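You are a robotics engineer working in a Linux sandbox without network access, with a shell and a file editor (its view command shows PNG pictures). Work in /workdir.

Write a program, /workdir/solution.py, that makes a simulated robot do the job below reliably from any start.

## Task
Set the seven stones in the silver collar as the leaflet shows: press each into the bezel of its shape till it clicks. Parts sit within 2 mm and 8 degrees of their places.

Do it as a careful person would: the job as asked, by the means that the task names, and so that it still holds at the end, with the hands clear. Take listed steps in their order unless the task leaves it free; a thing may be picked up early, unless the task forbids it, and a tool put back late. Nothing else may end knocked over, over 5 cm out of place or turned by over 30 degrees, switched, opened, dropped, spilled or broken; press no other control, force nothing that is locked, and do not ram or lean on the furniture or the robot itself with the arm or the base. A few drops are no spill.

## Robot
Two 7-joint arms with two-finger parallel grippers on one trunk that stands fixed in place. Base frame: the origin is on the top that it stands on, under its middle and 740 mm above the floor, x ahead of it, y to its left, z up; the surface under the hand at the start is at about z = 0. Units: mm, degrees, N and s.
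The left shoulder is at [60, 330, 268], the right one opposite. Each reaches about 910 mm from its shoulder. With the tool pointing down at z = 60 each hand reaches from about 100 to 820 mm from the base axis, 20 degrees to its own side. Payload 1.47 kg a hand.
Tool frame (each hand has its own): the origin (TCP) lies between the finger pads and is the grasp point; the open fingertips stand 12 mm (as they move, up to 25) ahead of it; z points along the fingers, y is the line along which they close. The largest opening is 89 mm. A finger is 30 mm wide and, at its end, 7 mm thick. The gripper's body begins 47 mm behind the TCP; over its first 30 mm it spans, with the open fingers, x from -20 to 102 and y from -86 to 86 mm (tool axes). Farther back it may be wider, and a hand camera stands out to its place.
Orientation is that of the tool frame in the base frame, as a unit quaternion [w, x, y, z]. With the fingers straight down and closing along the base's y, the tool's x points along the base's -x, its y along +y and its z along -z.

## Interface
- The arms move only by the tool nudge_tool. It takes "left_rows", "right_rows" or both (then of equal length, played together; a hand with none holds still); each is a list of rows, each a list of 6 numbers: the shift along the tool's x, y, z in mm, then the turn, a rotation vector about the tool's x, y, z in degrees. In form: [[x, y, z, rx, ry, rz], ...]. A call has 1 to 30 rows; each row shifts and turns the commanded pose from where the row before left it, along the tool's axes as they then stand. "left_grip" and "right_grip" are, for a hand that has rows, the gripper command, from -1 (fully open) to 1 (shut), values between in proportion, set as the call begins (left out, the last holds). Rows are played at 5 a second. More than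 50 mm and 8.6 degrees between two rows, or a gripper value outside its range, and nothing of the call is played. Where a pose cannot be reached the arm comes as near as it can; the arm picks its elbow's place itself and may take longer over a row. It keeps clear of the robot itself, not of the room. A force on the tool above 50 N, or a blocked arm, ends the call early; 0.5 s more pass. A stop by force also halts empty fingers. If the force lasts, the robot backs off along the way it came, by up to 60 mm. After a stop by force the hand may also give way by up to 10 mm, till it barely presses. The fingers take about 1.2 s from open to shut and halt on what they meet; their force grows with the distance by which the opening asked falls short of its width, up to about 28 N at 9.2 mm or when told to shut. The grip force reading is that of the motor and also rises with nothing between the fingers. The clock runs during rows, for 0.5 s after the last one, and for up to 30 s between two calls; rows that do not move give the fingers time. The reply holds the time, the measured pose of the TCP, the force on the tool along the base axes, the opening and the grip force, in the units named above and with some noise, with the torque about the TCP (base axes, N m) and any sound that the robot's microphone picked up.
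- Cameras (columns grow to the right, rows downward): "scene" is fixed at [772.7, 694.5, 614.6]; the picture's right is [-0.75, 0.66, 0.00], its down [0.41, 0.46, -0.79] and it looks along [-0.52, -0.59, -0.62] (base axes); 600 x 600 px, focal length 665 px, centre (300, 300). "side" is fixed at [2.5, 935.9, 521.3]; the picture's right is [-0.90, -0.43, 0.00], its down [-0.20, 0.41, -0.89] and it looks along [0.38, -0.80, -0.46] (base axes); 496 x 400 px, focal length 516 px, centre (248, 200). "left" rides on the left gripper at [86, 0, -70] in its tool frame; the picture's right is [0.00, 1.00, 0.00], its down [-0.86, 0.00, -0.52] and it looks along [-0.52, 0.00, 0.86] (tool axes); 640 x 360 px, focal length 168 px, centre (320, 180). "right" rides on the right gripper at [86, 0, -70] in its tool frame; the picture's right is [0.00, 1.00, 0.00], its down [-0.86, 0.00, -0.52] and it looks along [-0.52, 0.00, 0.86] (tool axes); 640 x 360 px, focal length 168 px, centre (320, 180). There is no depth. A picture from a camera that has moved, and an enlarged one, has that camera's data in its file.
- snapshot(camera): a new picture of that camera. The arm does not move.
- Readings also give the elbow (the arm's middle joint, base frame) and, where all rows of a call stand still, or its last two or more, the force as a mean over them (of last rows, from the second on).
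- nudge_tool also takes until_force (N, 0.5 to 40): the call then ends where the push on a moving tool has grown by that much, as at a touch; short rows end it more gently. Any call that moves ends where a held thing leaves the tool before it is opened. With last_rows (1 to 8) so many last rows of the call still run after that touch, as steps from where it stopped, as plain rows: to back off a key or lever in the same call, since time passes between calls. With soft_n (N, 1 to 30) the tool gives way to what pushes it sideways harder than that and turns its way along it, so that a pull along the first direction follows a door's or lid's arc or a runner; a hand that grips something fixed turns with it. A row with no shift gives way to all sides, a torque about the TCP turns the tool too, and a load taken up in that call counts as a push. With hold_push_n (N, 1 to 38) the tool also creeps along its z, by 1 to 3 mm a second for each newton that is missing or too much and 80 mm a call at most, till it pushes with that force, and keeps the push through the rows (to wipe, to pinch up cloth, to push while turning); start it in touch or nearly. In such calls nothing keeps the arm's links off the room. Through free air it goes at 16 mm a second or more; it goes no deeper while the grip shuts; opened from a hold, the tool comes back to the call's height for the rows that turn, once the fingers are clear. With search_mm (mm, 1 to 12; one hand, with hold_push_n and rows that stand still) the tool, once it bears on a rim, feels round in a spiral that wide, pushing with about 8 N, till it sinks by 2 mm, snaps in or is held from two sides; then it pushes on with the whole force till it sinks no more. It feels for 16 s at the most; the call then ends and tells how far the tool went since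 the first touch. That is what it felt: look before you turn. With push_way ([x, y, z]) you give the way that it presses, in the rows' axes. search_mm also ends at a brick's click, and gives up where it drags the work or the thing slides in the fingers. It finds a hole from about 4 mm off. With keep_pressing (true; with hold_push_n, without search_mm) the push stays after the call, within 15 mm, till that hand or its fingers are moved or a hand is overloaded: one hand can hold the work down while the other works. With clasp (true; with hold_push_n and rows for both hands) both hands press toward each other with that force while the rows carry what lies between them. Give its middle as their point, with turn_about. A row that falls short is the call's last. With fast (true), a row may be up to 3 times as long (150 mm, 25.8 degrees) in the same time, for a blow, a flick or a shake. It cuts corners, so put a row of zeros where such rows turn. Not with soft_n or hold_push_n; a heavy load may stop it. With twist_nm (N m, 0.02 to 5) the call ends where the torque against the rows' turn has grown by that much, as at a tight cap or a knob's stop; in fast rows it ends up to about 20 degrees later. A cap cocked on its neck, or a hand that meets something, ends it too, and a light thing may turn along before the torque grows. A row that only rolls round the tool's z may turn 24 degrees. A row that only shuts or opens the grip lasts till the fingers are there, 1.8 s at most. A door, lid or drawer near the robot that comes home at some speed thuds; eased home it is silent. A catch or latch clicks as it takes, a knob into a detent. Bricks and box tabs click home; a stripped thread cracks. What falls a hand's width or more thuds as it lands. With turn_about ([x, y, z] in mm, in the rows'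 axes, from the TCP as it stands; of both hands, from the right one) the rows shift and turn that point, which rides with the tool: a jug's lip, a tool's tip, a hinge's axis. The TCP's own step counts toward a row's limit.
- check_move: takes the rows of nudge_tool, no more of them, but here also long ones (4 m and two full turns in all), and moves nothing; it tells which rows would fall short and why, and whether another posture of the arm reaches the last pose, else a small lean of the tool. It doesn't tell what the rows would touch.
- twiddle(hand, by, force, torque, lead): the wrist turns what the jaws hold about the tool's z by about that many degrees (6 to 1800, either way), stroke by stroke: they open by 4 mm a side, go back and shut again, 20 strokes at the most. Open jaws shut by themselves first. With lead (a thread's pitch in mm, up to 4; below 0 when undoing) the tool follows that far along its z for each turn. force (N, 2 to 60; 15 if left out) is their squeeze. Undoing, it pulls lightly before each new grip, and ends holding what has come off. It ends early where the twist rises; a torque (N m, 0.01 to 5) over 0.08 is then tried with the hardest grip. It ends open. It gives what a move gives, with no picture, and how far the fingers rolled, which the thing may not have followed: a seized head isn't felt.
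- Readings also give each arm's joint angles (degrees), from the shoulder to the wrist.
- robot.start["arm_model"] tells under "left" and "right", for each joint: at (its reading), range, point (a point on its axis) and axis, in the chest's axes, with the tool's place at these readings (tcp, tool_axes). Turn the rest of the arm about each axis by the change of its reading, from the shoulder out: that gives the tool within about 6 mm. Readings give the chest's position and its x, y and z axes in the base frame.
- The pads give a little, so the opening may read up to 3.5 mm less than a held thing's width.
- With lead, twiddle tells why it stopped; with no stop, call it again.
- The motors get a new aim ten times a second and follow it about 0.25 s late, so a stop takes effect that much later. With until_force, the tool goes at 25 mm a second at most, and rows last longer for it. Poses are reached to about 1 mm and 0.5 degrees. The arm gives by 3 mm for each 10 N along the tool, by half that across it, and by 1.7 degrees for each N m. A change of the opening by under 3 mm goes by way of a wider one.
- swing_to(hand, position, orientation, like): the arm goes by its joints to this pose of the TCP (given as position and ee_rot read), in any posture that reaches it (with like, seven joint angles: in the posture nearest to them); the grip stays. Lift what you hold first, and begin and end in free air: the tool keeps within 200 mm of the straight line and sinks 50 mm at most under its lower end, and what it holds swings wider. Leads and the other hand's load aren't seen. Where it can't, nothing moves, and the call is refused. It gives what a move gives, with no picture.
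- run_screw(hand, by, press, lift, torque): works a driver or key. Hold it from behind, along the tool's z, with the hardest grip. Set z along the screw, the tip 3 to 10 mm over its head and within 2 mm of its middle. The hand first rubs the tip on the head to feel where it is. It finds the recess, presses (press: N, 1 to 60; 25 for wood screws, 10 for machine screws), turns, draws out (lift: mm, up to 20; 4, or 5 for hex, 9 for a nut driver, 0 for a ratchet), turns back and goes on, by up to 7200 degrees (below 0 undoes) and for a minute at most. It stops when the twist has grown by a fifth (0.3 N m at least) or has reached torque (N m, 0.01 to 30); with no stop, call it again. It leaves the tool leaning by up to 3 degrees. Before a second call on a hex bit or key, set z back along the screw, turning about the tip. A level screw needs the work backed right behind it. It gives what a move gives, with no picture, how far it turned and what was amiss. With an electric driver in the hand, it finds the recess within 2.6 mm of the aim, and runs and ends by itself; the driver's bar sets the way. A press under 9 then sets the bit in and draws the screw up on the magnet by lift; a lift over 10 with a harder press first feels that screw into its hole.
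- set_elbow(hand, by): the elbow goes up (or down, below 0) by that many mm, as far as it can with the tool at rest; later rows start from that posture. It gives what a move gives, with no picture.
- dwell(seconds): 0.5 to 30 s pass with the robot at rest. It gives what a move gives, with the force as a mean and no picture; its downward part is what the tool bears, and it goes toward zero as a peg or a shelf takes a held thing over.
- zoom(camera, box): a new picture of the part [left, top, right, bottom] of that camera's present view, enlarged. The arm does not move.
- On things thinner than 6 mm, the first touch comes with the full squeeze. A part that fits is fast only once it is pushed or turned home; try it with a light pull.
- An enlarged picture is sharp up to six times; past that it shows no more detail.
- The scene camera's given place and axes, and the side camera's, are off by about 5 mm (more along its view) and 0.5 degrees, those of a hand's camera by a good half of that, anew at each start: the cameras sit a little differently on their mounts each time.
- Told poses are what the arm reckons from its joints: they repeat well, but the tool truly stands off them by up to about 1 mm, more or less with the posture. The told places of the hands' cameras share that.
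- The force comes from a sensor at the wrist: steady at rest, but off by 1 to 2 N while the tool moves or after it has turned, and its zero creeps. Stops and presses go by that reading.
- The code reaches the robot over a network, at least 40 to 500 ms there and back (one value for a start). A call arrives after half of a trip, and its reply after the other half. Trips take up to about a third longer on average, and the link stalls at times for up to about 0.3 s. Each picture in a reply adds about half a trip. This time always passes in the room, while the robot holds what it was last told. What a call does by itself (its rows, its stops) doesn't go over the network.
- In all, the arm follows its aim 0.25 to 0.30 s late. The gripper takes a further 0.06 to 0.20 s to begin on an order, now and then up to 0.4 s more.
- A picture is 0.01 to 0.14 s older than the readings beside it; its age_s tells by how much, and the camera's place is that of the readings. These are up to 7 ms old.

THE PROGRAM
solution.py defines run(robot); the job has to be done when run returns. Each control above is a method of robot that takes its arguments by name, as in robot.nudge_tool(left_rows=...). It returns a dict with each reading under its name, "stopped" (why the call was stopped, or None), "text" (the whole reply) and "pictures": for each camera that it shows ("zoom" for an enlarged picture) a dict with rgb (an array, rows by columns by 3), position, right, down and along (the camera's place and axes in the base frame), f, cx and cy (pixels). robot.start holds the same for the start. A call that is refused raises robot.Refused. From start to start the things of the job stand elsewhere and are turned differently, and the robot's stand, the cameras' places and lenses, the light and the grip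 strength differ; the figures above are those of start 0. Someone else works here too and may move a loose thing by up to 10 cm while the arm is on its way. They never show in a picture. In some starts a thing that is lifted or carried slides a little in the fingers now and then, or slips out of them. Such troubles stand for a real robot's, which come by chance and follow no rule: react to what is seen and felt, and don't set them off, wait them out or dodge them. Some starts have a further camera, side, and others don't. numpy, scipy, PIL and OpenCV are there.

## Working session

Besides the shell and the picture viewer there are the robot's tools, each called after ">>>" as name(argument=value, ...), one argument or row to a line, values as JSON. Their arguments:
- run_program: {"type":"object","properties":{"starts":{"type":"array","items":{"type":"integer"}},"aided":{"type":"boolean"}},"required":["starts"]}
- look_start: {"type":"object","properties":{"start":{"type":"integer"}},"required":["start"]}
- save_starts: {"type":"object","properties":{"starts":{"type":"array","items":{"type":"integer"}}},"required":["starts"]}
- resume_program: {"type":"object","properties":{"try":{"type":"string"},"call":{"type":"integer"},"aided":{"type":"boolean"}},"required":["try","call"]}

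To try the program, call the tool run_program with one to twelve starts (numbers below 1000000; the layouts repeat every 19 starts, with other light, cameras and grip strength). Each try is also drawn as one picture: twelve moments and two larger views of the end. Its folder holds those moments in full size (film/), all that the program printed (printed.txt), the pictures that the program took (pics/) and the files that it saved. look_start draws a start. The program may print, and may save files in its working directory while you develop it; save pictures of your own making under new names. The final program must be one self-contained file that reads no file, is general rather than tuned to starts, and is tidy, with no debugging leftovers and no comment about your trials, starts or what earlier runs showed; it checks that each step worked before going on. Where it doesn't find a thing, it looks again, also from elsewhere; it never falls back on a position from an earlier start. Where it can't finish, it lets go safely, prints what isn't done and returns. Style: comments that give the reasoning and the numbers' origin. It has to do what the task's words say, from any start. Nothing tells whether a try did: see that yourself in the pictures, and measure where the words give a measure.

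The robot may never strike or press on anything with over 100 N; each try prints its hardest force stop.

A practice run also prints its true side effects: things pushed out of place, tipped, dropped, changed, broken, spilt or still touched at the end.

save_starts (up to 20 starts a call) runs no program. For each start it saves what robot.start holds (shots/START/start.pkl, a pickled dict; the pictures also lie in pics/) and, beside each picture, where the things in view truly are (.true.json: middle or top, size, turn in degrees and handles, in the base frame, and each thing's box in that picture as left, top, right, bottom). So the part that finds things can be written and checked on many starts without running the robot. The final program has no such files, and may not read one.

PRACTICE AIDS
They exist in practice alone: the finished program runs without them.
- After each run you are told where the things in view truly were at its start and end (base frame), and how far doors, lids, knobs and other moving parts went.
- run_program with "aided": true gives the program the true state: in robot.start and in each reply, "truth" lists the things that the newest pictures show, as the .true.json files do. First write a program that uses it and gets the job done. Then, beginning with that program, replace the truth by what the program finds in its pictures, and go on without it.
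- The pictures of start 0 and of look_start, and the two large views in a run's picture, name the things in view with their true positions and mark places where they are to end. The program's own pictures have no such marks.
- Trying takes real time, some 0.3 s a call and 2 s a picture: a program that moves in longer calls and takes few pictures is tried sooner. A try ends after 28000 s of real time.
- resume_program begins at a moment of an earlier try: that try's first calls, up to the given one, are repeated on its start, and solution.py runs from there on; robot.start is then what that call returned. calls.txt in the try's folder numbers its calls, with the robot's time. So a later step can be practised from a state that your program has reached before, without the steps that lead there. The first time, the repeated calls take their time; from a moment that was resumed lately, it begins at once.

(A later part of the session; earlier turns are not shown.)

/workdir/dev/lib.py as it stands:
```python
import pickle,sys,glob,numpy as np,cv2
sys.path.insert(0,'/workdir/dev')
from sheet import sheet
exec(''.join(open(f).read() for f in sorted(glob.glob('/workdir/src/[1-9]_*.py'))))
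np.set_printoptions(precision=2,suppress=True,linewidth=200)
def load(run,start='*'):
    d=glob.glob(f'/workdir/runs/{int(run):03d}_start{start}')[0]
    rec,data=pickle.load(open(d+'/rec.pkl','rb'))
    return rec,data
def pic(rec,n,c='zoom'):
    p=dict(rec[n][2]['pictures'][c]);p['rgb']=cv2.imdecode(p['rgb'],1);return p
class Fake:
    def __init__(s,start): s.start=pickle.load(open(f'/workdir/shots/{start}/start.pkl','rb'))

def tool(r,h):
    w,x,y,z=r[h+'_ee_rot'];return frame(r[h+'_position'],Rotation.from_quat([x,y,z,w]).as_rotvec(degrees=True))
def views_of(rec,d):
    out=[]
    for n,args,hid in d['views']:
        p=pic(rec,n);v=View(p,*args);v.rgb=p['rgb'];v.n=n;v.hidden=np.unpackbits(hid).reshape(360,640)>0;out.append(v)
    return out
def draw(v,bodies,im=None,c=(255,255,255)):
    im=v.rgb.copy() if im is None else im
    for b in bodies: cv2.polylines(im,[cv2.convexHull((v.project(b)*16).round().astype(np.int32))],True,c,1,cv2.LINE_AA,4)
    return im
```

```bash
cd /workdir; cat src/4_grasp.py
```

```text
# ---------------------------------------------------------------- grasps

APPROACH = 40   # this much higher, the open fingertips are above all the stones, set ones too
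LEANS = range(-35, 61, 5)   # about the line of closing; beyond, the camera or the gripper's body meets the ground
FALL = 5        # the most that a stone may be let fall, where the fingers' corners keep it off the ground


@dataclass
class Grasp:
    kind: str
    tool: np.ndarray    # the tool's pose as it grips
    hold: np.ndarray    # the stone's pose in the tool's frame
    width: float
    opening: float      # before it grips

    def points(self):
        return np.vstack([hand_points(self.width), place(self.hold, BODY[self.kind])])

    def tool_for(self, stone_pose):
        return stone_pose @ inv(self.hold)

    def lifted(self):
        """High enough for the stone to pass over those that are set."""
        return withdrawn(self.tool, max(FLOOR + TOP + 9 - place(self.tool, self.points())[:, 2].min(), 15))


def sighting_pose(tool):
    """Up and back from a pose in a bezel, so far that the camera sees the bezel ahead of the stone."""
    return frame(np.r_[-25 * heading(bearing(tool[:, 0])), 22]) @ tool


def pinches(kind):
    """The ways to pinch a stone's wall: a frame between the two lines of touch, at the
    height of the stone's centre of mass; the width; and how far the lines are staggered."""
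    for angle in range(0, 360, 15):
        spun = level(0, 0, 0, angle)
        along, across = (OUTLINE[kind] @ spun[:2, :2]).T
        touch = [along[abs(across - end) < .05].mean() for end in (across.min(), across.max())]
        if np.ptp(touch) < .45 * np.ptp(across):    # within the pads' friction
            middle = spun @ frame((np.mean(touch), (across.min() + across.max()) / 2, 5.5))
            yield middle, round(np.ptp(across), 1), np.ptp(touch)


def bite(hold, width, stagger):
    """How much of the wall's height the pads cover, on the worse side; hold is that of a pinch's frame."""
    lines = place(hold, lattice([-stagger / 2, stagger / 2], [0], np.arange(.1, WALL, .2) - 5.5))
    beyond = np.maximum([abs(lines[:, 0]) - 11, lines[:, 2] - tip_length(width) + 4], 0)
    return .2 * (norm(beyond, axis=0) < 4).reshape(2, -1).sum(1).min()


def fall_from(grasp, lean):
    """How far the stone falls if it is let go at this lean, with a corner of the fingers 1 over the ground."""
    up = (DOWN @ frame(turn=(0, lean, 0)))[2, :3]
    lowest = (place(grasp.hold, BODY[grasp.kind]) @ up).min()
    return max(lowest - (finger_points(grasp.width, grasp.width, 1.2) @ up).min() + 1, 0)


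def alike(a, b):
    """Whether two poses of the tool put the fingers in about the same places."""
    return norm(a[:3, 3] - b[:3, 3]) < 20 and abs(a[:3, 1] @ b[:3, 1]) > .9 and a[:3, 2] @ b[:3, 2] > .97


def grasps_for(kind, pose, arm, site, tilt_to_lay=0):
    """Grasps that the arm can get to with the fingers clear, best first, each with the arm's angles there.

    They allow the stone to be let go at that tilt or less. For a tilt of 0 they are firm and
    fit for pressing: squarely across the stone's narrowest width, and upright on it.
    """
    options, firm = [], tilt_to_lay == 0
    for number, (middle, width, stagger) in enumerate(pinches(kind)):
        if firm and (stagger > 1 or width > np.ptp(OUTLINE[kind][:, 1]) + .3):
            continue
        for lean in [0] if firm else range(-180, 180, 5):
            axes = DOWN @ frame(turn=(0, lean, 0)) @ frame((0, 0, -tip_length(width)))
            rough = pose @ middle @ axes
            strain = arm.strain(rough)
            lean_to_lay = lean - np.clip(lean, -tilt_to_lay, tilt_to_lay)
            if strain > 90 or abs(rough[2, 1]) > .55 or not LEANS[0] <= lean_to_lay <= LEANS[-1]:
                continue
            misses = sum(alike(rough, miss) for miss in site.misses)
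            if firm and misses > 1:     # by way of the disc there are other grasps to try
                continue
            # The narrower the pinch, the less a stone tends to twist out of it.
            strain += 6 * width + lean_to_lay ** 2 / 90 + 40 * misses
            # At a depth of 0.9 the fingertips are 4.6 over the stone's base, 1 clear of a rim.
            for aside, depth in product((0, 4, -4, 7, -7, 10, -10), (.9, .2) if firm else (3.8, 2.6, 1.4, .3, -.6)):
                tool = axes @ frame((aside, 0, depth + stagger / 2 * abs(axes[0, 2])))
                grasp = Grasp(kind, pose @ middle @ tool, inv(middle @ tool), width, width)
                held, fall = bite(inv(tool), width, stagger), fall_from(grasp, lean_to_lay)
                cost = strain + stagger + 1.5 * abs(aside) - 8 * min(held, 6) + .1 * abs(lean) + 15 * fall
                if held > 1.9 and fall < FALL:
                    # Room inside and outside the open fingers is welcome, but not a must.
                    options += [(cost - 3 * play - 5 * margin, (number, lean), margin,
                                 replace(grasp, opening=width + play))
                                for play, margin in ((10, 4.5), (10, 1.2), (5, 1.2))]
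    ruled_out = set()
    for _, attitude, margin, grasp in sorted(options, key=lambda option: option[0]):
        fingers = finger_points(grasp.width, grasp.opening, margin)
        if attitude in ruled_out or site.headroom(place(grasp.tool, fingers)) < .8:
            continue
        hand, over = hand_points(grasp.opening), withdrawn(grasp.tool, APPROACH)
        found = (all(arm.can_hold(tool, site, hand, 0) for tool in (grasp.tool, over, grasp.lifted()))
                 and arm.route(arm.pose, over, arm.joints, site, hand))
        if found and arm.confirms(found[0][::4] + [over, grasp.tool, grasp.lifted()]):
            yield grasp, found[1]
        else:
            ruled_out.add(attitude)


def can_deliver(grasp, joints, goal, over, arm, site):
    """Whether the held stone can be brought, by way of the pose over, to where the tool is at goal."""
    return (site.headroom(place(goal, finger_points(grasp.width, grasp.width + RELEASE, 1.2))) > .5
            and all(arm.can_hold(tool, site, hand_points(grasp.width), 0) for tool in (goal, over))
            and arm.route(grasp.lifted(), over, joints, site, grasp.points()) is not None)


def plan_setting(kind, pose, arm, site):
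    """A grasp and a seat into which it takes the stone; or None."""
    for grasp, joints in islice(grasps_for(kind, pose, arm, site), 12):
        options = []
        for seat, spin in product(site.free_seats(kind), range(0, 360, SYMMETRY[kind])):
            spun = replace(grasp, hold=grasp.hold @ level(0, 0, 0, spin))
            goal = spun.tool_for(site.collar @ seat.pose)
            options.append((arm.strain(goal) + .05 * norm(goal[:3, 3] - pose[:3, 3]), spun, seat, goal))
        for cost, spun, seat, goal in sorted(options, key=lambda option: option[0]):
            if cost < np.inf and can_deliver(spun, joints, goal, sighting_pose(goal), arm, site):
                return spun, seat
    return None


def plan_tipping(kind, pose, arm, site):
    """Two poses between which the shut fingers push a stone from its side onto its base; or None.

    Touched at two thirds of its height, it topples once that point has gone 9 ahead and 4 up.
    """
    body = place(pose, BODY[kind])
    foot, height = body[:, 2].min(), np.ptp(body[:, 2])
    middle = level(*body.mean(0)[:2], foot + height * 2 / 3 + tip_length(0), bearing(pose[:, 2]))
    landing = site.heights[site.cells(place(middle, [-height, 0, 0]))]
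    if abs(tilt_of(pose) - 90) > 15 or abs(landing - foot) > 7:
        return None
    for hand in sorted((level(0, 0, 0, turn) @ DOWN for turn in (90, -90)), key=lambda hand: arm.strain(middle @ hand)):
        # The dome stands 4 before this middle and a finger is 7 thick, so the stroke begins 5 clear.
        stroke = [middle @ frame(shift) @ hand for shift in ((16, 0, -2), (-4, 0, 4))]
        if all(arm.can_hold(tool, site, hand_points(0), 2) for tool in stroke):
            return stroke
    return None


def spot_on_disc(grasp, joints, arm, site, tilt_to_lay=180):
    """The tool's pose for laying the held stone on the disc; or None.

    Let go at a tilt of up to 35, a stone settles on its base. On its side it
    stands only if let go within about 10 degrees of that, and so on its dome.
    """
    options = []
    for yaw, lean in product(range(0, 360, 15), LEANS):
        tool = site.board @ level(*DISC_MIDDLE, 0, yaw) @ DOWN @ frame(turn=(0, lean, 0))
        pose = tool @ grasp.hold
        tilt, fall = tilt_of(pose), fall_from(grasp, lean)
        if fall < FALL and tilt < tilt_to_lay + 13 and (tilt < 38 or 78 < tilt < 93 or tilt > 168):
            body = place(pose, BODY[grasp.kind])
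            if 78 < tilt < 93:      # next, the hand will lean toward the dome, which it does best sideways
                unturned = wrap(bearing(pose[:, 2]) - bearing(tool[:2, 3] - arm.shoulder) - 90, 180)
            else:                   # the wrist may not get round to every heading of the teardrop
                unturned = wrap(bearing(pose[:, 0]) - bearing(site.collar[:, 0])) * (grasp.kind == "teardrop")
            for aside in [(0, 0), *32 * NORMALS[::8]]:
                shift = np.r_[tool[:2, 3] - body.mean(0)[:2] + aside, DISC_TOP + fall - body[:, 2].min()]
                goal = frame(shift) @ tool
                options.append((arm.strain(goal) + 2 * tilt + 15 * fall + (unturned / 30) ** 2 + norm(aside), goal))
    for cost, goal in sorted(options, key=lambda option: option[0]):
        if cost < np.inf and can_deliver(grasp, joints, goal, raised(goal, 20), arm, site):
            return goal
    return None


def plan_laying(kind, pose, arm, site):
    """A grasp, and the tool's pose in which it lays the stone on the disc; or None.

    The hand leans only so far, so a stone that is upside down is put on its side first.
    Where there is no room to lean, it goes to the disc the way it lies.
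    """
    for tilt_to_lay in (25, 90, 180)[:1 + round(tilt_of(pose) / 90)]:
        for grasp, joints in islice(grasps_for(kind, pose, arm, site, tilt_to_lay), 40):
            goal = spot_on_disc(grasp, joints, arm, site, tilt_to_lay)
            if goal is not None:
                return grasp, goal
    return None
```

```bash
cd /workdir; cat src/5_job.py | head -c 29000
```

```text
# ---------------------------------------------------------------- the job

PUSH = 7    # N: a stone clicks at about 4; much more makes the collar creep


class Job:
    def __init__(self, robot):
        self.link = Link(robot)
        self.arms = [Arm(self.link, "left"), Arm(self.link, "right")]
        self.arm = self.arms[0]     # one works at a time, the other rests
        self.site = None

    def fly(self, pose):
        if self.site is None or not self.arm.go(pose, self.site):
            self.arm.soar(pose)

    def use(self, arm):
        if arm is not self.arm:
            self.fly(self.arm.aloft())
            self.arm = arm
        if abs(arm.joints[2]) > 70:     # the upper arm winds up on long swings, and then runs into its stops
            self.fly(arm.aloft())
            with suppress(Setback):
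                arm.untwist()

    # Finding things

    def outlooks(self):
        """Pictures of the table from aloft: one from each hand, then more and more from other places."""
        views = []
        for terms in ((280, 0, 90), (380, -60, 0), (280, 0, 0), (500, -35, -60)):
            for arm in sorted(self.arms, key=lambda arm: arm is not self.arm):
                with suppress(Setback):     # a picture serves from wherever the hand got to
                    self.use(arm)
                    self.fly(arm.aloft(*terms))
                views.append(arm.look(lattice([0, 850], [0, 1.6 * arm.shoulder[1]], [0])))
                arm.note_room(views[-1])
            yield views

    def set_up(self):
        for views in self.outlooks():
            collar = find_board(views)
            leaflet = None if collar is None else find_leaflet(views, collar)
            if leaflet is not None:
                self.site = self.site or Site(collar, leaflet, [arm.shoulder for arm in self.arms])
                self.site.collar, self.site.leaflet = collar, leaflet
                if all(self.calibrate(arm) for arm in self.arms[::-1]):
                    self.site.stones.clear()
                    self.site.note_stones(views)
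                    return
        raise Setback("the collar and its leaflet were not found")

    def collar_views(self, rolls):
        arm, site = self.arm, self.site
        middle = place(site.collar, [35, 0, 0])[:2]
        for roll in np.array(rolls) * np.sign(arm.shoulder[1]):
            yaw = bearing(middle - arm.shoulder) + roll
            if arm.go(level(*middle - 40 * heading(yaw), 115, yaw) @ DOWN, site):
                yield arm.look(place(site.collar, at_height(PLATE[PLATE[:, 0] < 95], 0)))

    def calibrate(self, arm):
        """Seen from all round, the bezels give both the collar's pose and the camera's true place."""
        self.use(arm)
        site = self.site
        views = list(self.collar_views([110, 35, -35, -110]))
        if len(views) < 2:
            return False
        for view in views:
            view.hidden |= view.cover(site.set_stones())

        def to_cameras(x):
            collar = site.collar @ level(x[0], x[1], 0, x[2])
            return [inv(frame(x[3:6], x[6:9])) @ view.from_base @ frame(slack[:3]) @ collar @ frame(turn=slack[3:])
                    for view, slack in zip(views, x[9:].reshape(-1, 6))]

        spread = [10, 10, 5, 4, 4, 4, .2, .2, .2] + [.1, .1, .1, .02, .02, .02] * len(views)
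        walls = [seat.wall for seat in SEATS]
        x, share = fit_edges(views, walls, to_cameras, spread, (9, 7, 5, 3, 1.5, .8, .8), gold_edge)
        if share < .5:
            return False
        site.collar = site.board = site.collar @ level(x[0], x[1], 0, x[2])
        arm.mount = arm.mount @ frame(x[3:6], x[6:9])
        site.redraw()
        return True

    def choose(self, kind):
        """The most promising loose stone of a kind. If none is known, search from aloft, then on the board."""
        site = self.site
        searches = self.outlooks()
        while not any(stone.kind == kind for stone in site.stones):
            views = next(searches, None)
            if views is None:
                site.stones.append(Stone(kind, place(site.board, [*BOARD.mean(0), 6])))
            else:
                site.note_stones(views[-2:])
        return min((stone for stone in site.stones if stone.kind == kind),
                   key=lambda stone: (stone.tries // 2, -stone.weight))

    def viewpoints(self, middle):
        """Poses over a stone that have it in view, each with the camera's side and a cost."""
        arm = self.arm
        outward = bearing(middle[:2] - arm.shoulder)
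        for back, roll in product((15, -25, 60, 110), range(-120, 121, 20)):
            way = heading(outward + roll)
            out = middle[:2] + back * way - arm.shoulder
            pose = arm.from_terms([norm(out), bearing(out), max(middle[2], 12) + 62 + .4 * abs(back),
                                   wrap(outward + roll - bearing(out)), 0, arm.easy_lean(norm(out))])
            u, v = arm.lens.pixels(place(inv(pose @ arm.camera), middle)) - arm.lens.centre
            if abs(u) < 200 and -140 < v < 0 or abs(u) < 30 and 0 <= v < 90:   # above or between the fingers
                eye = (pose @ arm.camera)[:3, 3]
                blocked = sum(self.site.headroom(np.linspace(foot, eye, 60)[2:20]) < 0
                              for foot in middle + at_height(15 * NORMALS[::4], -3))
                yield pose, roll, abs(back - 15) + 40 * blocked

    def hover(self, stone, before=None):
        """Go to a viewpoint, about 80 degrees round from the one before. Returns the camera's side."""
        arm, site = self.arm, self.site
        now = arm.to_terms(arm.pose)[3]

        def cost(option):
            _, roll, own = option
            if before is None:      # each new try begins from another side
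                return own + .2 * abs(roll - now) + .5 * abs(abs(roll) - (40 + 40 * stone.tries) % 120)
            return own + 2 * abs(abs(roll - before) - 80) + .2 * abs(roll)

        site.redraw(without=stone)
        for pose, roll, _ in sorted(self.viewpoints(stone.middle), key=cost):
            if ((before is None or abs(roll - before) >= 40)
                    and arm.can_hold(pose, site, hand_points(OPEN, 30), 8) and arm.go(pose, site)):
                return roll
        raise Setback(f"the {arm.side} hand gets no view of the {stone.kind} stone")

    def close_up(self, stone):
        """A picture of a loose stone. The board's top is higher than one on the table, so it may hide a part."""
        view = self.arm.look(stone.middle + lattice([-20, 20], [-20, 20], [0]))
        if not self.site.on_board(stone.middle, 0):
            view.hidden |= view.cover([place(self.site.board, at_height(BOARD, BOARD_TOP - FLOOR))])
        return view

    def study(self, stone):
        """See what lies around the stone by now, then measure it from two sides."""
        arm, site = self.arm, self.site
        roll = self.hover(stone)
        site.note_stones([arm.look(stone.middle + lattice([-120, 120], [-120, 120], [0]))], stone.middle)
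        if stone not in site.stones:
            raise Setback(f"the {stone.kind} stone is not where it was expected")
        views = [self.close_up(stone)]
        self.hover(stone, roll)
        views.append(self.close_up(stone))
        site.note_mats(views, stone)
        site.redraw(without=stone)
        # Glare and mirroring can spoil a view, but a poor fit is taken only once other sides have been tried.
        pose = measure_stone(views, stone.kind, stone.middle, site, .5 if stone.tries < 2 else .35)
        if pose is None:
            raise Setback(f"the {stone.kind} stone's outline is unclear")
        stone.middle = place(pose, BODY[stone.kind]).mean(0)
        if stone.kind == "round":       # with the board's heading, it can be pinched right beside the board
            return pose @ level(0, 0, 0, bearing((inv(pose) @ site.board)[:, 0]))
        return pose

    # Handling a stone

    def pick(self, stone, grasp):
        arm, site = self.arm, self.site
        site.misses.append(grasp.tool)      # till the stone is up
        arm.nudge(STILL, grasp.opening)
        arm.must_go(withdrawn(grasp.tool, APPROACH), site, grasp.opening)
        pose = recheck_stone(self.close_up(stone), stone.kind, grasp.tool @ grasp.hold)
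        if pose is None:
            raise Setback(f"the {stone.kind} stone no longer lies as it was measured")
        if not all(arm.feel_to(withdrawn(grasp.tool_for(pose), height)) for height in (5, 0)):
            raise Setback(f"the fingers met something beside the {stone.kind} stone")
        arm.nudge(STILL, 0)
        hold = inv(arm.pose) @ pose
        hold[1, 3] = grasp.hold[1, 3]       # the fingers centre it
        arm.grasp = replace(grasp, tool=arm.pose, hold=hold)
        site.stones.remove(stone)
        arm.travel(arm.line(arm.grasp.lifted(), 12))
        site.misses.clear()
        if site.seat_under(stone.kind, pose):   # it may have popped as it came out
            self.link.count_anew()

    def line_up(self, seat):
        """The tool's pose for this seat. Stone and bezel are measured in the same
        picture, so that the arm's and the camera's errors cancel."""
        arm, site, grasp = self.arm, self.site, self.arm.grasp
        arm.must_go(sighting_pose(grasp.tool_for(site.collar @ seat.pose)), site)
        view = arm.look(np.vstack([place(site.collar @ seat.pose, at_height(32 * NORMALS, 0)),
                                   place(arm.pose @ grasp.hold, 1.4 * BODY[seat.kind])]))
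        fingers = view.hidden
        if seat.kind == "square":       # its sides lie along the pads, within the margin of their mask
            view.hidden = np.zeros_like(fingers)
        # The pads set the heading of all but the teardrop, which they hold by its round belly.
        held = recheck_stone(view, seat.kind, arm.pose @ grasp.hold, may_turn=seat.kind == "teardrop")
        if held is None or abs(arm.opening - grasp.width) > 1.5:
            raise Setback(f"the {seat.kind} stone sits badly in the fingers")
        grasp.hold = inv(arm.pose) @ held
        view.hidden = fingers | view.cover([place(held, BODY[seat.kind])] + site.set_stones())
        collar = recheck_collar(view, site.collar, seat)
        if collar is None:
            raise Setback("the bezels are not where they were")
        site.collar = collar
        return grasp.tool_for(collar @ seat.pose)

    def insert(self, seat):
        """Put the held stone into its bezel's mouth, let go, and press it home."""
        arm = self.arm
        for _ in range(3):
            goal = self.line_up(seat)
            arm.travel(arm.line(raised(goal, 20)) + [raised(goal, height) for height in (16, 12, 9)])
            arm.travel(arm.line(raised(goal, RIM + 1.5), 2))
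            arm.press(PUSH)
            if arm.pose[2, 3] - goal[2, 3] > RIM / 2 and not self.link.clicked:
                arm.press(PUSH + 3, search_mm=3)    # only when needed, as it drags the collar about
            if arm.pose[2, 3] - goal[2, 3] < RIM - 1 or self.link.clicked:
                pose = arm.pose @ arm.grasp.hold
                self.press_home(self.release(), pose, seat)
                return
            arm.rise(goal[2, 3] + 20)
        raise Setback(f"the {seat.kind} stone stays on its bezel's rim")

    def press_on(self, pose, force):
        """Press on the dome of a stone in a bezel with the shut fingertips."""
        arm = self.arm
        home = level(*pose[:2, 3], FLOOR + TOP + tip_length(0), bearing(arm.pose[:, 0])) @ DOWN
        arm.nudge(STILL, 0)
        arm.must_go(raised(home, 8), self.site, 0)
        arm.feel_to(home)       # a hard press that begins in free air overshoots
        arm.press(force)
        arm.rise()

    def press_home(self, stone, pose, seat):
        """Press till the stone has clicked and has stayed so with the hand lifted off."""
        link, site = self.link, self.site
        for force in (PUSH, 1.5 * PUSH, 2.5 * PUSH):
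            self.press_on(pose, force)
            if link.clicked:
                break
        for other in site.filled:
            if link.pops and not link.clicked:      # it may have been another stone that popped
                self.press_on(site.collar @ other.pose, PUSH)
        clicked = link.clicked
        link.count_anew()
        if not clicked:
            raise Setback(f"the {seat.kind} stone has not clicked")
        site.stones.remove(stone)
        site.filled.append(seat)
        site.redraw()

    def release(self):
        """Let go and rise. Returns the stone, listed where it should lie now."""
        arm, site, grasp = self.arm, self.site, self.arm.grasp
        middle = place(arm.pose @ grasp.hold, BODY[grasp.kind]).mean(0)
        middle[2] = site.heights[site.cells(middle)] + TOP / 2
        site.stones.append(Stone(grasp.kind, middle))
        arm.let_go()
        arm.rise()
        return site.stones[-1]

    def lay_down(self, goal):
        self.arm.must_go(raised(goal, 20), self.site)
        self.arm.feel_to(raised(goal, -.5))
        self.release()

    def tip_over(self, stone, start, end):
        arm = self.arm
        arm.nudge(STILL, 0)
        arm.must_go(raised(start, APPROACH), self.site, 0)
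        if not (arm.feel_to(start) and arm.feel_to(end)):
            raise Setback(f"the {stone.kind} stone does not tip over")
        stone.middle[:2] += (end - start)[:2, 3]
        arm.rise()

    def recover(self):
        """After a setback, get the hand empty and clear: a stone goes on the disc, or else straight down."""
        arm, site = self.arm, self.site
        with suppress(Setback):
            if arm.holding:
                arm.rise()
                goal = spot_on_disc(replace(arm.grasp, tool=arm.pose), arm.joints, arm, site)
                if goal is not None:
                    self.lay_down(goal)
        with suppress(Setback):
            if arm.holding:
                arm.feel_to(raised(arm.pose, -site.headroom(place(arm.pose, arm.grasp.points()))))
        with suppress(Setback):
            if arm.grasp:
                self.release()
            arm.rise()

    # The whole

    def arm_for(self, stone):
        """The nearer arm (on the board, the one that is out); at every third try the other, if it gets there."""
        reach = {arm: norm(stone.middle[:2] - arm.shoulder) for arm in self.arms}
        lead = 400 * self.site.on_board(stone.middle, 0)
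        first, other = sorted(self.arms, key=lambda arm: reach[arm] - lead * (arm is self.arm))
        return other if stone.tries % 3 == 2 and reach[first] > 200 and reach[other] < 800 else first

    def advance(self, kind):
        """Take one stone a step further: into its bezel, or else onto its base or the disc."""
        site = self.site
        stone = self.choose(kind)
        try:
            self.use(self.arm_for(stone))
            pose = self.study(stone)
        finally:
            stone.tries += 1
        # A stone that lies down in a bezel is pressed once more; else it gets a better look
        # on the disc. But one that has clicked must stay: it would lift the collar with it.
        seat = site.seat_under(kind, pose)
        if seat and (self.link.clicked or stone.tries == 1 and pose[2, 3] < FLOOR + RIM / 2 and tilt_of(pose) < 8):
            self.press_home(stone, pose, seat)
        elif not seat and (plan := plan_setting(kind, pose, self.arm, site)):
            self.pick(stone, plan[0])
            self.insert(plan[1])
        elif stone.tries % 3 and (plan := plan_tipping(kind, pose, self.arm, site)):
            self.tip_over(stone, *plan)
        elif plan := plan_laying(kind, pose, self.arm, site):
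            self.pick(stone, plan[0])
            self.lay_down(plan[1] @ plan[0].hold @ inv(self.arm.grasp.hold))
        else:
            raise Setback(f"the {self.arm.side} hand finds no grip on the {kind} stone")

    def inspect(self):
        """Look at the finished collar; a seat counts as empty again if its stone shows from no side."""
        doubtful = list(self.site.filled)
        for view in self.collar_views([0, 60, -60]):
            for seat in list(doubtful):
                if view.stone_mask(seat.kind)[view.cover([place(self.site.collar, seat.stone)])].mean() > .5:
                    doubtful.remove(seat)
            if not doubtful:
                return True
        self.site.filled = [seat for seat in self.site.filled if seat not in doubtful]
        return False

    def set_all(self):
        rounds = [0] * len(SEATS)
        while len(self.site.filled) < len(SEATS) or not self.inspect():
            kind = next(seat.kind for seat in SEATS if seat not in self.site.filled)
            rounds[len(self.site.filled)] += 1
            if max(rounds) > 25:
                raise Setback(f"the next {kind} stone could not be set")
            try:
                if rounds[len(self.site.filled)] % 8 == 0:      # something else may have been moved
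                    self.set_up()
                self.advance(kind)
            except Setback as setback:
                print(f"Trying again: {setback}.")
                self.recover()


def run(robot):
    job = Job(robot)
    try:
        job.set_up()
        job.set_all()
        print("All seven stones are set.")
    except Setback as setback:
        unset = [seat.kind for seat in SEATS if job.site is None or seat not in job.site.filled]
        print(f"Not done: {setback}. Not set: {', '.join(unset) or 'none'}.")
        job.recover()
    with suppress(Setback):
        job.fly(job.arm.aloft())
```

```bash
cd /workdir; sed -n 132,160p src/3_arm.py; cat dev/t21.py; cat dev/t20.py; cat dev/build.sh; cat dev/sp
```

```text
        # A column is 48 in radius on a flange of 63; the robot itself lets only the fingertips come near.
        girth = np.interp(low[:, 2], [9, 11, 25, 60], [65, 54, 54, 88])
        columns = [(shoulder, girth) for shoulder in self.shoulders] + [(0, 50)]
        return all(np.all(norm(low[:, :2] - axis, axis=1) > radius) for axis, radius in columns)


# ---------------------------------------------------------------- the arms

STILL = [[0.0] * 6]


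class Link:
    """The robot's controls, and a count of what its microphone has heard.

    A stone snaps into its bezel, and pops if it comes loose again.
    """

    def __init__(self, robot):
        self.robot = robot
        self.snaps = self.pops = 0

    def call(self, control, **arguments):
        try:
            reply = getattr(self.robot, control)(**arguments)
        except self.robot.Refused as refusal:
            raise Setback(f"the robot refused: {refusal}") from refusal
        heard = str(reply.get("heard", ""))
        self.snaps += heard.count("snap") + heard.count("click")
        self.pops += heard.count("pop")
from lib import *
R=Fake(2);a=Arm(Link(R),'left')
site=Site(level(251,120,24,0),level(483,189,0,0),[a.shoulder])
for kind,p in (('oval',level(63,258,0,-119)),('round',level(63,258,0,0))):
  out=[]
  for middle,width,stagger in pinches(kind):
    for lean in range(-60,61,5):
      axes = DOWN @ frame(turn=(0, lean, 0)) @ frame((0, 0, -tip_length(width)))
      if a.strain(p@middle@axes)>90: continue
      for aside in np.arange(-10,11,1):
        for depth in np.arange(-1,4,.5):
          tool = axes @ frame((aside, 0, depth + stagger / 2 * abs(axes[0, 2])));T=p@middle@tool
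          b=bite(inv(tool),width,stagger)
          if b<1.9 or norm(T[:2,3]-a.shoulder)<80: continue
          if place(T,finger_points(width,width+5,1.2))[:,2].min()<.8: continue
          P=place(T,hand_points(width+5));r=norm(P[:,:2]-a.shoulder,axis=1)-np.interp(P[:, 2], [9, 11, 25, 60], [65, 54, 54, 88])
          out.append((r.min(),P[r.argmin(),2],bearing(T[:,0]),lean,aside,depth,b,width,stagger))
  print(np.array(sorted(out)[::-1][:12]))
# offline planning for upright stones beside the board's wall
from lib import *
import json,time
from col import truth
from multiprocessing import Pool
Arm.confirms=lambda s,p:all(norm(q[:2,3]-s.shoulder)>79 for q in p);Arm.raise_elbow=lambda s:None
def one(it):
    rng=np.random.default_rng(it)
    st=int(rng.integers(19))
    T=truth(st); T=list(T.values()) if isinstance(T,dict) else T
    R=Fake(st);arms=[Arm(Link(R),'left'),Arm(Link(R),'right')]
    c=[t for t in T if 'collar' in t['name']][0];l=[t for t in T if 'leaflet' in t['name']][0]
    collar=level(*c['centre'][:2],24,c['yaw']+90)@frame((-61.5,0,0));leaf=level(*l['centre'][:2],0,l['yaw']+90)@frame((-96.5,0,0))
    site=Site(collar,leaf,[a.shoulder for a in arms])
    k=list(SYMMETRY)[it%4]
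    site.filled=SEATS[:[s.kind for s in SEATS].index(k)];site.redraw()
    a=arms[it//4%2];ang=rng.uniform(-110,70)*np.sign(a.shoulder[1]);gap=rng.random()*25
    p=level(0,0,0,0 if k=='round' else rng.random()*360);b=place(p,BODY[k])
    p=frame(np.r_[a.shoulder+(63+gap-(b[:,:2]@heading(ang)).min())*heading(ang),0])@p;side=round(ang)
    job=Job(R);job.arms=arms;job.site=site
    out=[]
    for a in sorted(arms,key=lambda a:norm(a.shoulder-p[:2,3]))[:1]:
        def trav(poses,opening=None,a=a):
            j=a.joints
            for p in poses:
                jj=a.posture(p,j,site);j=j if jj is None else jj
            a.reply=dict(a.reply);a.reply[a.side+'_position']=poses[-1][:3,3];a.reply[a.side+'_ee_rot']=np.roll(Rotation.from_matrix(poses[-1][:3,:3]).as_quat(),1);a.reply[a.side+'_joint angles']=j
        a.travel=trav;a.travel(a.stretch([a.to_terms(a.pose),a.to_terms(a.aloft())]));a.reply[a.side+"_joint angles"]=a.posture(a.aloft(),a.easy_joints(a.to_terms(a.aloft())),site)
        job.arm=a;s=Stone(k,place(p,BODY[k]).mean(0))
        out.append(round(norm(a.shoulder-p[:2,3])))
        try: r1=job.hover(s);r2=job.hover(s,r1)
        except Setback as e: out.append('NOVIEW');continue
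        if plan_setting(k,p,a,site) or plan_laying(k,p,a,site): out.append('ok');break
        out.append('NONE')
    return it,st,k[:2],side,p[:2,3].round(),round(gap,1),round(bearing(p[:,0])),out
if __name__=='__main__':
    with Pool(4) as P: R=P.map(one,range(int(sys.argv[1])))
    for r in R:
        if r[-1][1]!='ok': print(*r)
cd /workdir; cat src/[1-9]_*.py | grep -v "#DBG" > solution.py
[ "$1" = final ] || cat src/hooks.py >> solution.py
python3 -m py_compile solution.py
python3 dev/lint.py
#!/bin/bash
grep -E "STONE|PLAN lay|PLAN set.*hold|PLAN tip|\] SET |SETBACK in adv|FLIP|CRASH" /workdir/runs/$(printf %03d $1)_start$2/log.txt | sed -E 's/ +/ /g; s/array//g; s/cpu.*//; s/hold \[[^]]*\]//; s/SETBACK in advance the/!!/; s/np.float64//g; s/\.[0-9]*( |\]|,)/\1/g; s/[()'"'"']//g; s/ [0-9]+s\]/]/; s/truetilt/T/; s/tooltilt/tt/; s/ +,/,/g; s/ +/ /g; s/-0\b/0/g; s/err \[ ?0 0 0 ?\] //; s/STONE //' | cut -c1-130
```

```bash
cd /workdir; cat src/2_vision.py
```

```text
# ---------------------------------------------------------------- pictures
# A pixel's tint is (log red/green, log blue/green, log green), less that of the
# green table in the same camera. That takes out the camera's and the light's cast.

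TABLE, PAPER, WOOD, VELVET, SILVER = (0, 0), (.25, .02), (.33, -.17), (.12, .24), (.22, .08)
STONE_TINT = {      # each limit lies about halfway between the stone and its nearest background
    "teardrop": lambda red, blue: (red < -.16) & (blue > -.12) & (blue < .36),
    "oval": lambda red, blue: (red > .55) & (blue > -.1 - .3 * red),
    "square": lambda red, blue: (blue > .43) & (red < .35),
    "round": lambda red, blue: (red > .36) & (blue < -.36) & (blue < -.1 - .4 * red),
}


class View:
    """A picture, its camera, and a mask of what is known to stand in the way."""

    def __init__(self, picture, table_tint=0, mount=np.eye(4)):
        told = np.eye(4)
        told[:3] = np.stack([picture[key] for key in ("right", "down", "along", "position")], 1)
        self.pose = told @ mount
        self.from_base = inv(self.pose)
        self.f, self.centre = picture["f"], np.array([picture["cx"], picture["cy"]]) - .5
        smooth = cv2.GaussianBlur(np.asarray(picture["rgb"], np.float32), (0, 0), .7)
        red, green, blue = np.log(smooth + 6).transpose(2, 0, 1)    # + 6 calms the grain in the dark
        self.tint = np.dstack([red - green, blue - green, green]) - np.float32(table_tint)
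        self.hidden = np.zeros(red.shape, bool)

    def pixels(self, in_camera):
        return self.centre + self.f * in_camera[..., :2] / np.maximum(in_camera[..., 2:], 1)

    def project(self, points):
        return self.pixels(place(self.from_base, points))

    def scale_at(self, point):
        """Pixels per mm there."""
        return self.f / max(place(self.from_base, point)[2], 1)

    def rays(self, pixels):
        flat = (np.asarray(pixels, float) - self.centre) / self.f
        rays = flat @ self.pose[:3, :2].T + self.pose[:3, 2]
        return rays / norm(rays, axis=-1, keepdims=True)

    def cover(self, bodies):
        """The pixels that these convex bodies cover."""
        mask = np.zeros(self.hidden.shape, np.uint8)
        for body in bodies:
            points = place(self.from_base, body)
            front, back = points[points[:, 2] > 10], points[points[:, 2] <= 10, None]
            if len(front):      # cut off what lies behind the lens
                cut = back + (front - back) * ((10 - back) / (front - back + 1e-9))[..., 2:]
                corners = self.pixels(np.vstack([front, *cut])).round().astype(np.int32)
                cv2.fillConvexPoly(mask, cv2.convexHull(corners), 1)
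        return mask > 0

    def read(self, image, pixels):
        """The image's values at these pixels; nan where hidden or outside the picture."""
        image = np.where(self.hidden, np.nan, image)
        return map_coordinates(image, [pixels[..., 1], pixels[..., 0]], order=1, cval=np.nan)

    def shows(self, point):
        return bool(np.isfinite(self.read(self.tint[..., 2], self.project([point])))[0])

    def likeness(self, tint, tolerance=.09):
        return np.exp(-np.square(self.tint[..., :2] - tint).sum(-1) / tolerance ** 2)

    def stone_mask(self, kind):
        return STONE_TINT[kind](self.tint[..., 0], self.tint[..., 1]) & ~self.hidden


def best_match(views, patches, origin, xs, ys, yaws):
    """Search a level thing's pose about origin, coarse to fine. Returns it and its score.

    A patch is (points on the thing, the tint to be seen there, a weight).
    """
    maps = [[view.likeness(tint) for view in views] for _, tint, _ in patches]
    axes = [np.asarray(axis, float) for axis in (xs, ys, yaws)]
    for _ in range(3):
        tried = lattice(*axes)
        poses = np.array([origin @ level(x, y, 0, yaw) for x, y, yaw in tried])
        score = 0
        for (points, _, weight), images in zip(patches, maps):
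            moved = points @ poses[:, :3, :3].transpose(0, 2, 1) + poses[:, None, :3, 3]
            seen = np.hstack([view.read(image, view.project(moved)) for view, image in zip(views, images)])
            # What is mostly out of sight must not win by a few lucky points.
            score = score + weight * np.nansum(seen, 1) / np.maximum(np.isfinite(seen).sum(1), len(points))
        best = np.argmax(score)
        axes = [at + (axis[1] - axis[0]) * np.linspace(-1.5, 1.5, 9) for at, axis in zip(tried[best], axes)]
    return poses[best], score[best]


def find_board(views):
    """The collar's rough pose, from the pattern of velvet, wood and silver; or None."""
    grid = lattice(np.arange(60, 900, 5), np.arange(-700, 700, 5), [BOARD_TOP])
    velvet = np.fmax.reduce([view.read(view.likeness(VELVET), view.project(grid)) for view in views])
    share = cv2.blur(np.nan_to_num(velvet).reshape(-1, 280), (40, 40)).ravel()
    cloth = lattice(np.arange(-34, 178, 14), np.arange(-98, 99, 14))
    silver = ((norm((cloth - PLATE.mean(0)) / np.ptp(PLATE, axis=0), axis=1) < .5)
              & (norm(cloth - DISC_MIDDLE, axis=1) > DISC_RADIUS) & (cloth[:, 0] < DISC_MIDDLE[0]))
    patches = [(at_height(cloth[silver], 0), SILVER, 1), (at_height(cloth[~silver], 0), VELVET, 1),
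               (lattice(np.arange(-25, 170, 15), [-119, 119], [-4]), WOOD, 1)]
    found = []
    for _ in range(3):      # the room holds other bluish surfaces too
        x, y, _ = grid[np.argmax(share)]
        share[norm(grid[:, :2] - [x, y], axis=1) < 200] = 0
        middle = np.r_[BOARD.mean(0), 0]
        centred = [(points - middle, tint, weight) for points, tint, weight in patches]
        near = np.arange(-36, 37, 9)
        pose, score = best_match(views, centred, frame((x, y, FLOOR)), near, near, np.arange(0, 360, 6))
        found.append((score, pose @ frame(-middle)))
    score, pose = max(found, key=lambda item: item[0])
    return pose if score > 1.2 else None


def find_leaflet(views, collar):
    """The leaflet's pose behind the collar; or None. From whatever side it is seen, there
    is paper and no table just inside the edges of its base and its face, and the reverse outside."""
    def border(inset):
        half, slope = LEAFLET_HALF - inset, LEAFLET_RUN / LEAFLET_TOP
        return np.vstack([lattice([inset, LEAFLET_DEPTH - inset], np.linspace(-190, 190, 12), [0]),
                          lattice(np.linspace(20, LEAFLET_DEPTH - 20, 8), [-half, half], [0]),
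                          [(slope * z, y, z) for y in (-half, half) for z in range(20, 150, 25)]])

    patches = [(border(4), PAPER, 1), (border(-4), PAPER, -1),
               (border(4), TABLE, -1), (border(-4), TABLE, 1), (border(18), TABLE, -1), (border(-18), TABLE, .5)]
    pose, score = best_match(views, patches, raised(collar, -FLOOR), np.arange(150, 381, 10),
                             np.arange(-260, 261, 13), np.arange(-28, 29, 4))
    return pose if score > .75 else None


def spot_stones(view, site):
    """All blobs of a stone's colour and size: (kind, middle, how telling the sighting is)."""
    known = [place(site.leaflet, LEAFLET)]     # it has stones printed on it
    known += [place(site.collar, np.vstack([seat.stone, seat.wall])) for seat in site.filled]
    free = ~view.cover(known)
    plain = np.maximum(view.likeness(TABLE, .13), view.likeness(PAPER, .13))
    eye, found = view.pose[:3, 3], []
    for kind, outline in OUTLINE.items():
        mask = (view.stone_mask(kind) & free).astype(np.uint8)
        if kind == "round":     # the bezels have its colour, but are thin
            size = int(np.clip(5 * view.scale_at(site.collar[:3, 3]), 2, 25)) | 1
            thick = cv2.morphologyEx(mask, cv2.MORPH_OPEN, cv2.getStructuringElement(cv2.MORPH_ELLIPSE, (size, size)))
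            mask = np.where(view.cover([site.board_block()]), thick, mask)
        _, _, stats, middles = cv2.connectedComponentsWithStats(mask)
        for count, middle in zip(stats[1:, cv2.CC_STAT_AREA], middles[1:]):
            ray = view.rays(middle)
            if count < 6 or ray[2] > -.25:
                continue
            point = eye + ray * (FLOOR + 7 - eye[2]) / ray[2]
            on_board = site.on_board(point, -3)
            if not on_board:
                point = eye + ray * (9 - eye[2]) / ray[2]
            elif kind == "round" and ray[2] > -.6:      # seen from so low, a bezel looks solid
                continue
            area = count / view.scale_at(point) ** 2 * (ray @ view.pose[:3, 2])
            size = area / cv2.contourArea(outline.astype(np.float32))
            around = view.read(plain, view.project(at_height(point[:2] + 30 * NORMALS, 2)))
            if .35 < size < 2.4 and site.in_reach(point) and (on_board or np.mean(around > .4) > .25):
                found.append((kind, point, np.sqrt(count) * min(size, 1)))
    return found


# ---------------------------------------------------------------- fitting outlines

EDGE_NOISE = .15    # mm: about a pixel of an enlarged hand picture
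FIXED = 1e-3        # the spread of an unknown that is to stay as it is
FREE, SLIDING = [3, 3, 3, 10, 10, 10], [3, 3, FIXED, FIXED, FIXED, 6]


def gold_edge(red, blue, _light):
    """Along lines that lead outward: where yellow ends."""
    return -gaussian_filter1d(np.clip(red - blue, 0, 1.1), 2, order=1)


def stone_edge(kind):
    def strength(red, blue, light):
        """Along lines that lead outward: sharp changes, with none of the stone's colour beyond.

        Colour alone won't do: the polished walls mirror what they stand on.
        """
        change = norm([gaussian_filter1d(c, 1.5, order=1) for c in (red, blue, .5 * light)], axis=0)
        own = STONE_TINT[kind](red, blue)
        beyond = np.cumsum(own[:, ::-1], 1)[:, ::-1]
        return change / (1 + np.square(beyond / 8))
    return strength


def find_edges(view, body, to_camera, reach, strength):
    """Points on a convex body's outline, their normals, and the edges found within reach of them."""
    flat = view.pixels(place(to_camera, body))
    hull = cv2.convexHull(flat.astype(np.float32), returnPoints=False)[:, 0]
    hull = np.r_[hull, hull[0]]
    scale = view.f / max(place(to_camera, body.mean(0))[2], 30)
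    sides = np.diff(flat[hull], axis=0)
    run = np.r_[0, np.cumsum(norm(sides, axis=1))]
    stops = np.linspace(0, run[-1], 64, endpoint=False)
    points = np.stack([np.interp(stops, run, axis) for axis in body[hull].T], 1)
    normals = sides[np.searchsorted(run, stops, "right") - 1, ::-1] * [1, -1]
    normals /= norm(normals, axis=1, keepdims=True)
    offsets = np.arange(-reach * scale - 1, reach * scale + 1.1, .5)
    lines = view.pixels(place(to_camera, points))[:, None] + offsets[:, None] * normals[:, None]
    tints = np.array([view.read(view.tint[..., c], lines) for c in range(3)])
    seen = np.isfinite(tints).all((0, 2))
    edges = strength(*np.nan_to_num(tints)) * np.exp(-.5 * np.square(offsets / offsets[0]))
    targets = lines[np.arange(len(lines)), edges.argmax(1)]
    # A line with no more than grain on it counts as a miss, far enough off to have no pull.
    faint = edges.max(1) < .008
    targets[faint] += 30 * scale * normals[faint]
    return points[seen], normals[seen] / scale, targets[seen]


def fit_edges(views, bodies, to_cameras, spread, reaches, strength):
    """Fit the unknowns x of to_cameras(x), the bodies' pose in each view, to the edges seen.

    Returns x and the share of the visible outline that then lies on an edge; a view
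    in which hardly any does pulls that down sharply (it is the geometric mean).
    """
    x = np.zeros(len(spread))
    for reach in reaches:
        found = [[np.concatenate(part) for part in zip(*(find_edges(view, body, pose, reach, strength)
                                                         for body in bodies))]
                 for view, pose in zip(views, to_cameras(x))]

        def misfit(x, found=found):
            return np.concatenate([((view.pixels(place(pose, points)) - targets) * normals).sum(1)
                                   for view, pose, (points, normals, targets) in zip(views, to_cameras(x), found)])

        if len(misfit(x)) < 12:
            return x, 0
        noise = max(EDGE_NOISE, reach / 5)
        x = solve(lambda x: misfit(x) / noise, x, spread)
    hits = np.split(abs(misfit(x)) < 2 * EDGE_NOISE, np.cumsum([len(points) for points, _, _ in found]))
    return x, np.exp(np.mean([np.log(part.mean() + 1e-3) for part in hits if len(part)]))


def stone_blob(view, kind, near, site):
    """The convex outline of the stone that shows closest to that point, as rays; or None."""
    scale = view.scale_at(near)
    filled = view.cover(site.set_stones())
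    mask = (view.stone_mask(kind) & ~filled).astype(np.uint8)
    # Closing mends highlights; opening removes the bezels and what they mirror.
    for operation, mm in ((cv2.MORPH_CLOSE, .6), (cv2.MORPH_OPEN, 5 if site.on_board(near, 0) else 1.5)):
        size = int(mm * scale) | 1
        mask = cv2.morphologyEx(mask, operation, cv2.getStructuringElement(cv2.MORPH_ELLIPSE, (size, size)))
    blobs = [blob[:, 0] for blob in cv2.findContours(mask, cv2.RETR_EXTERNAL, cv2.CHAIN_APPROX_NONE)[0]
             if cv2.contourArea(blob) > 90 * scale ** 2]
    if not blobs:
        return None
    blob = min(blobs, key=lambda blob: norm(blob.mean(0) - view.project(near)))
    return view.rays(cv2.convexHull(blob)[:, 0])


def rough_poses(views, blobs, kind):
    """The poses that best explain the blobs: one upright, one on its side, one upside down."""
    eyes = [view.pose[:3, 3] for view in views]
    sights = [(blob.min(0) + blob.max(0)) / norm(blob.min(0) + blob.max(0)) for blob in blobs]
    across = [np.eye(3) - np.outer(sight, sight) for sight in sights]
    middle = np.linalg.solve(sum(across), sum(a @ eye for a, eye in zip(across, eyes)))
    cameras = [inv(frame(eye, turn_onto([0, 0, 1], sight))) for eye, sight in zip(eyes, sights)]

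    def extents(points, eye):
        """How far the points' outline reaches along each of NORMALS, in mm at the stone."""
        return (points[:, :2] / points[:, 2:] @ NORMALS.T).max(0) * norm(middle - eye)

    seen = np.array([extents(blob @ camera[:3, :3].T, eye) for blob, camera, eye in zip(blobs, cameras, eyes)])
    body = BODY[kind] - MIDDLE

    def misfit(pose):
        gaps = np.array([extents(place(camera @ pose, body), eye) for camera, eye in zip(cameras, eyes)]) - seen
        shifts = gaps @ NORMALS * 2 / len(NORMALS)      # each view may be off as a whole
        return np.r_[(gaps - shifts @ NORMALS.T).ravel() / .4, 3 * shifts.ravel()]

    poses = []
    for tilts in ((0, 15, 30), (60, 90, 120), (155, 180)):
        tried = [frame(middle, np.r_[tilt * heading(way), 0]) @ level(0, 0, 0, spin) for tilt in tilts
                 for way in np.linspace(0, 360, 1 + int(18 * np.sin(np.radians(tilt))), endpoint=False)
                 for spin in range(0, SYMMETRY[kind], 15)]
        start = min(tried, key=lambda pose: np.log1p(np.square(misfit(pose) / 2)).sum())
        x = solve(lambda x: misfit(start @ frame(x[:3], x[3:])), np.zeros(6), [5, 5, 5, 15, 15, 15])
        poses.append(start @ frame(x[:3], x[3:]) @ frame(-MIDDLE))
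    return poses


def refine_stone(views, kind, pose, spread, reaches, body=None):
    """Fit a stone's pose to its edges; spread is the doubt in its place (base axes) and turn (its own)."""
    def moved(x):
        return frame(x[:3]) @ pose @ frame(MIDDLE, x[3:6]) @ frame(-MIDDLE)

    def to_cameras(x):      # the arm's own error differs a little from view to view
        return [view.from_base @ frame(slack) @ moved(x) for view, slack in zip(views, x[6:].reshape(-1, 3))]

    slack = [.08 if len(views) > 1 else FIXED] * 3 * len(views)
    spread = [*spread[:5], FIXED if kind == "round" else spread[5], *slack]
    x, share = fit_edges(views, [BODY[kind] if body is None else body], to_cameras, spread, reaches, stone_edge(kind))
    return moved(x), share


def recheck_stone(view, kind, pose, may_turn=True):
    """Correct a stone's place and heading from one picture; None if it isn't about there."""
    pose, share = refine_stone([view], kind, pose, SLIDING if may_turn else SLIDING[:5] + [FIXED], (3, 2, 1.2, .7, .7))
    return pose if share > .4 else None


def recheck_collar(view, collar, seat):
    """Correct the collar's pose from the bezels around this one; None if they aren't about there."""
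    def moved(x):
        return collar @ seat.pose @ level(x[0], x[1], 0, x[2]) @ inv(seat.pose)

    fits = [fit_edges([view], [other.wall for other in SEATS], lambda x: [view.from_base @ moved(x)],
                      [5, 5, 3], reaches + (1.5, .8, .8), gold_edge) for reaches in ((2.5,), (8, 6, 4, 2.5))]
    x, share = max(fits, key=lambda fit: fit[1])
    return moved(x) if share > .45 else None


def measure_stone(views, kind, near, site, least_share):
    """The full pose of the stone seen near that point from two sides; None if too little of its outline fits."""
    blobs = [stone_blob(view, kind, near, site) for view in views]
    if any(blob is None for blob in blobs):
        return None
    sight = np.mean([view.pose[:3, 3] for view in views], 0) - near
    fits = []

    def lowered(pose, height):      # along the line of sight: distance is what pictures tell worst
        return frame(-height * sight / sight[2]) @ pose

    def consider(pose, spread=FREE, bonus=0, shown=None):
        """Fit and score a guess. Stones mostly lie flat, tilt only on something, and are seldom overturned."""
        pose, share = refine_stone(views, kind, pose, spread, (3, 2, 1.2, .7, .7), shown)
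        body = place(pose, BODY[kind])
        foot = body[:, 2].min() - site.height_over_ground(body)
        if tilt_of(pose) > 45:
            bonus = -.12
        elif spread is FREE and site.ground_around(body).max() < foot + 1.5:
            bonus = -.15
        fits.append((share + bonus - .08 * max(site.misfit_to_ground(body) - 1, 0), share, pose))
        return pose

    upright, on_side, overturned = rough_poses(views, blobs, kind)
    grounds = np.unique(site.ground_around(place(upright, BODY[kind])))
    upright = consider(upright)
    flat = level(*place(upright, MIDDLE) - MIDDLE, bearing(upright[:, 0]))
    flats = [consider(lowered(flat, flat[2, 3] - ground), SLIDING, .08)
             for ground in grounds if abs(flat[2, 3] - ground) < 8]
    # With base and dome swapped a stone has nearly the same outline, so each is tried both ways.
    swap = frame((0, 0, 10.5), (180, 0, 0))
    for pose in (*flats, upright, consider(on_side), consider(overturned)):
        consider(pose @ swap)
    for seat in site.free_seats(kind):
        if norm(place(site.collar @ seat.pose, MIDDLE) - near) < 14:
            # In its bezel a stone's foot is hidden; a round one merges with the gold.
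            shown = (np.vstack([BODY[kind], place(inv(seat.pose), seat.wall)]) if kind == "round"
                     else np.maximum(BODY[kind], [-np.inf, -np.inf, RIM]))
            consider(site.collar @ seat.pose, SLIDING, .2, shown)
    _, share, pose = max(fits, key=lambda fit: fit[0])
    global FITS; FITS = fits #DBG
    return lowered(pose, site.height_over_ground(place(pose, BODY[kind]))) if share > least_share else None
```

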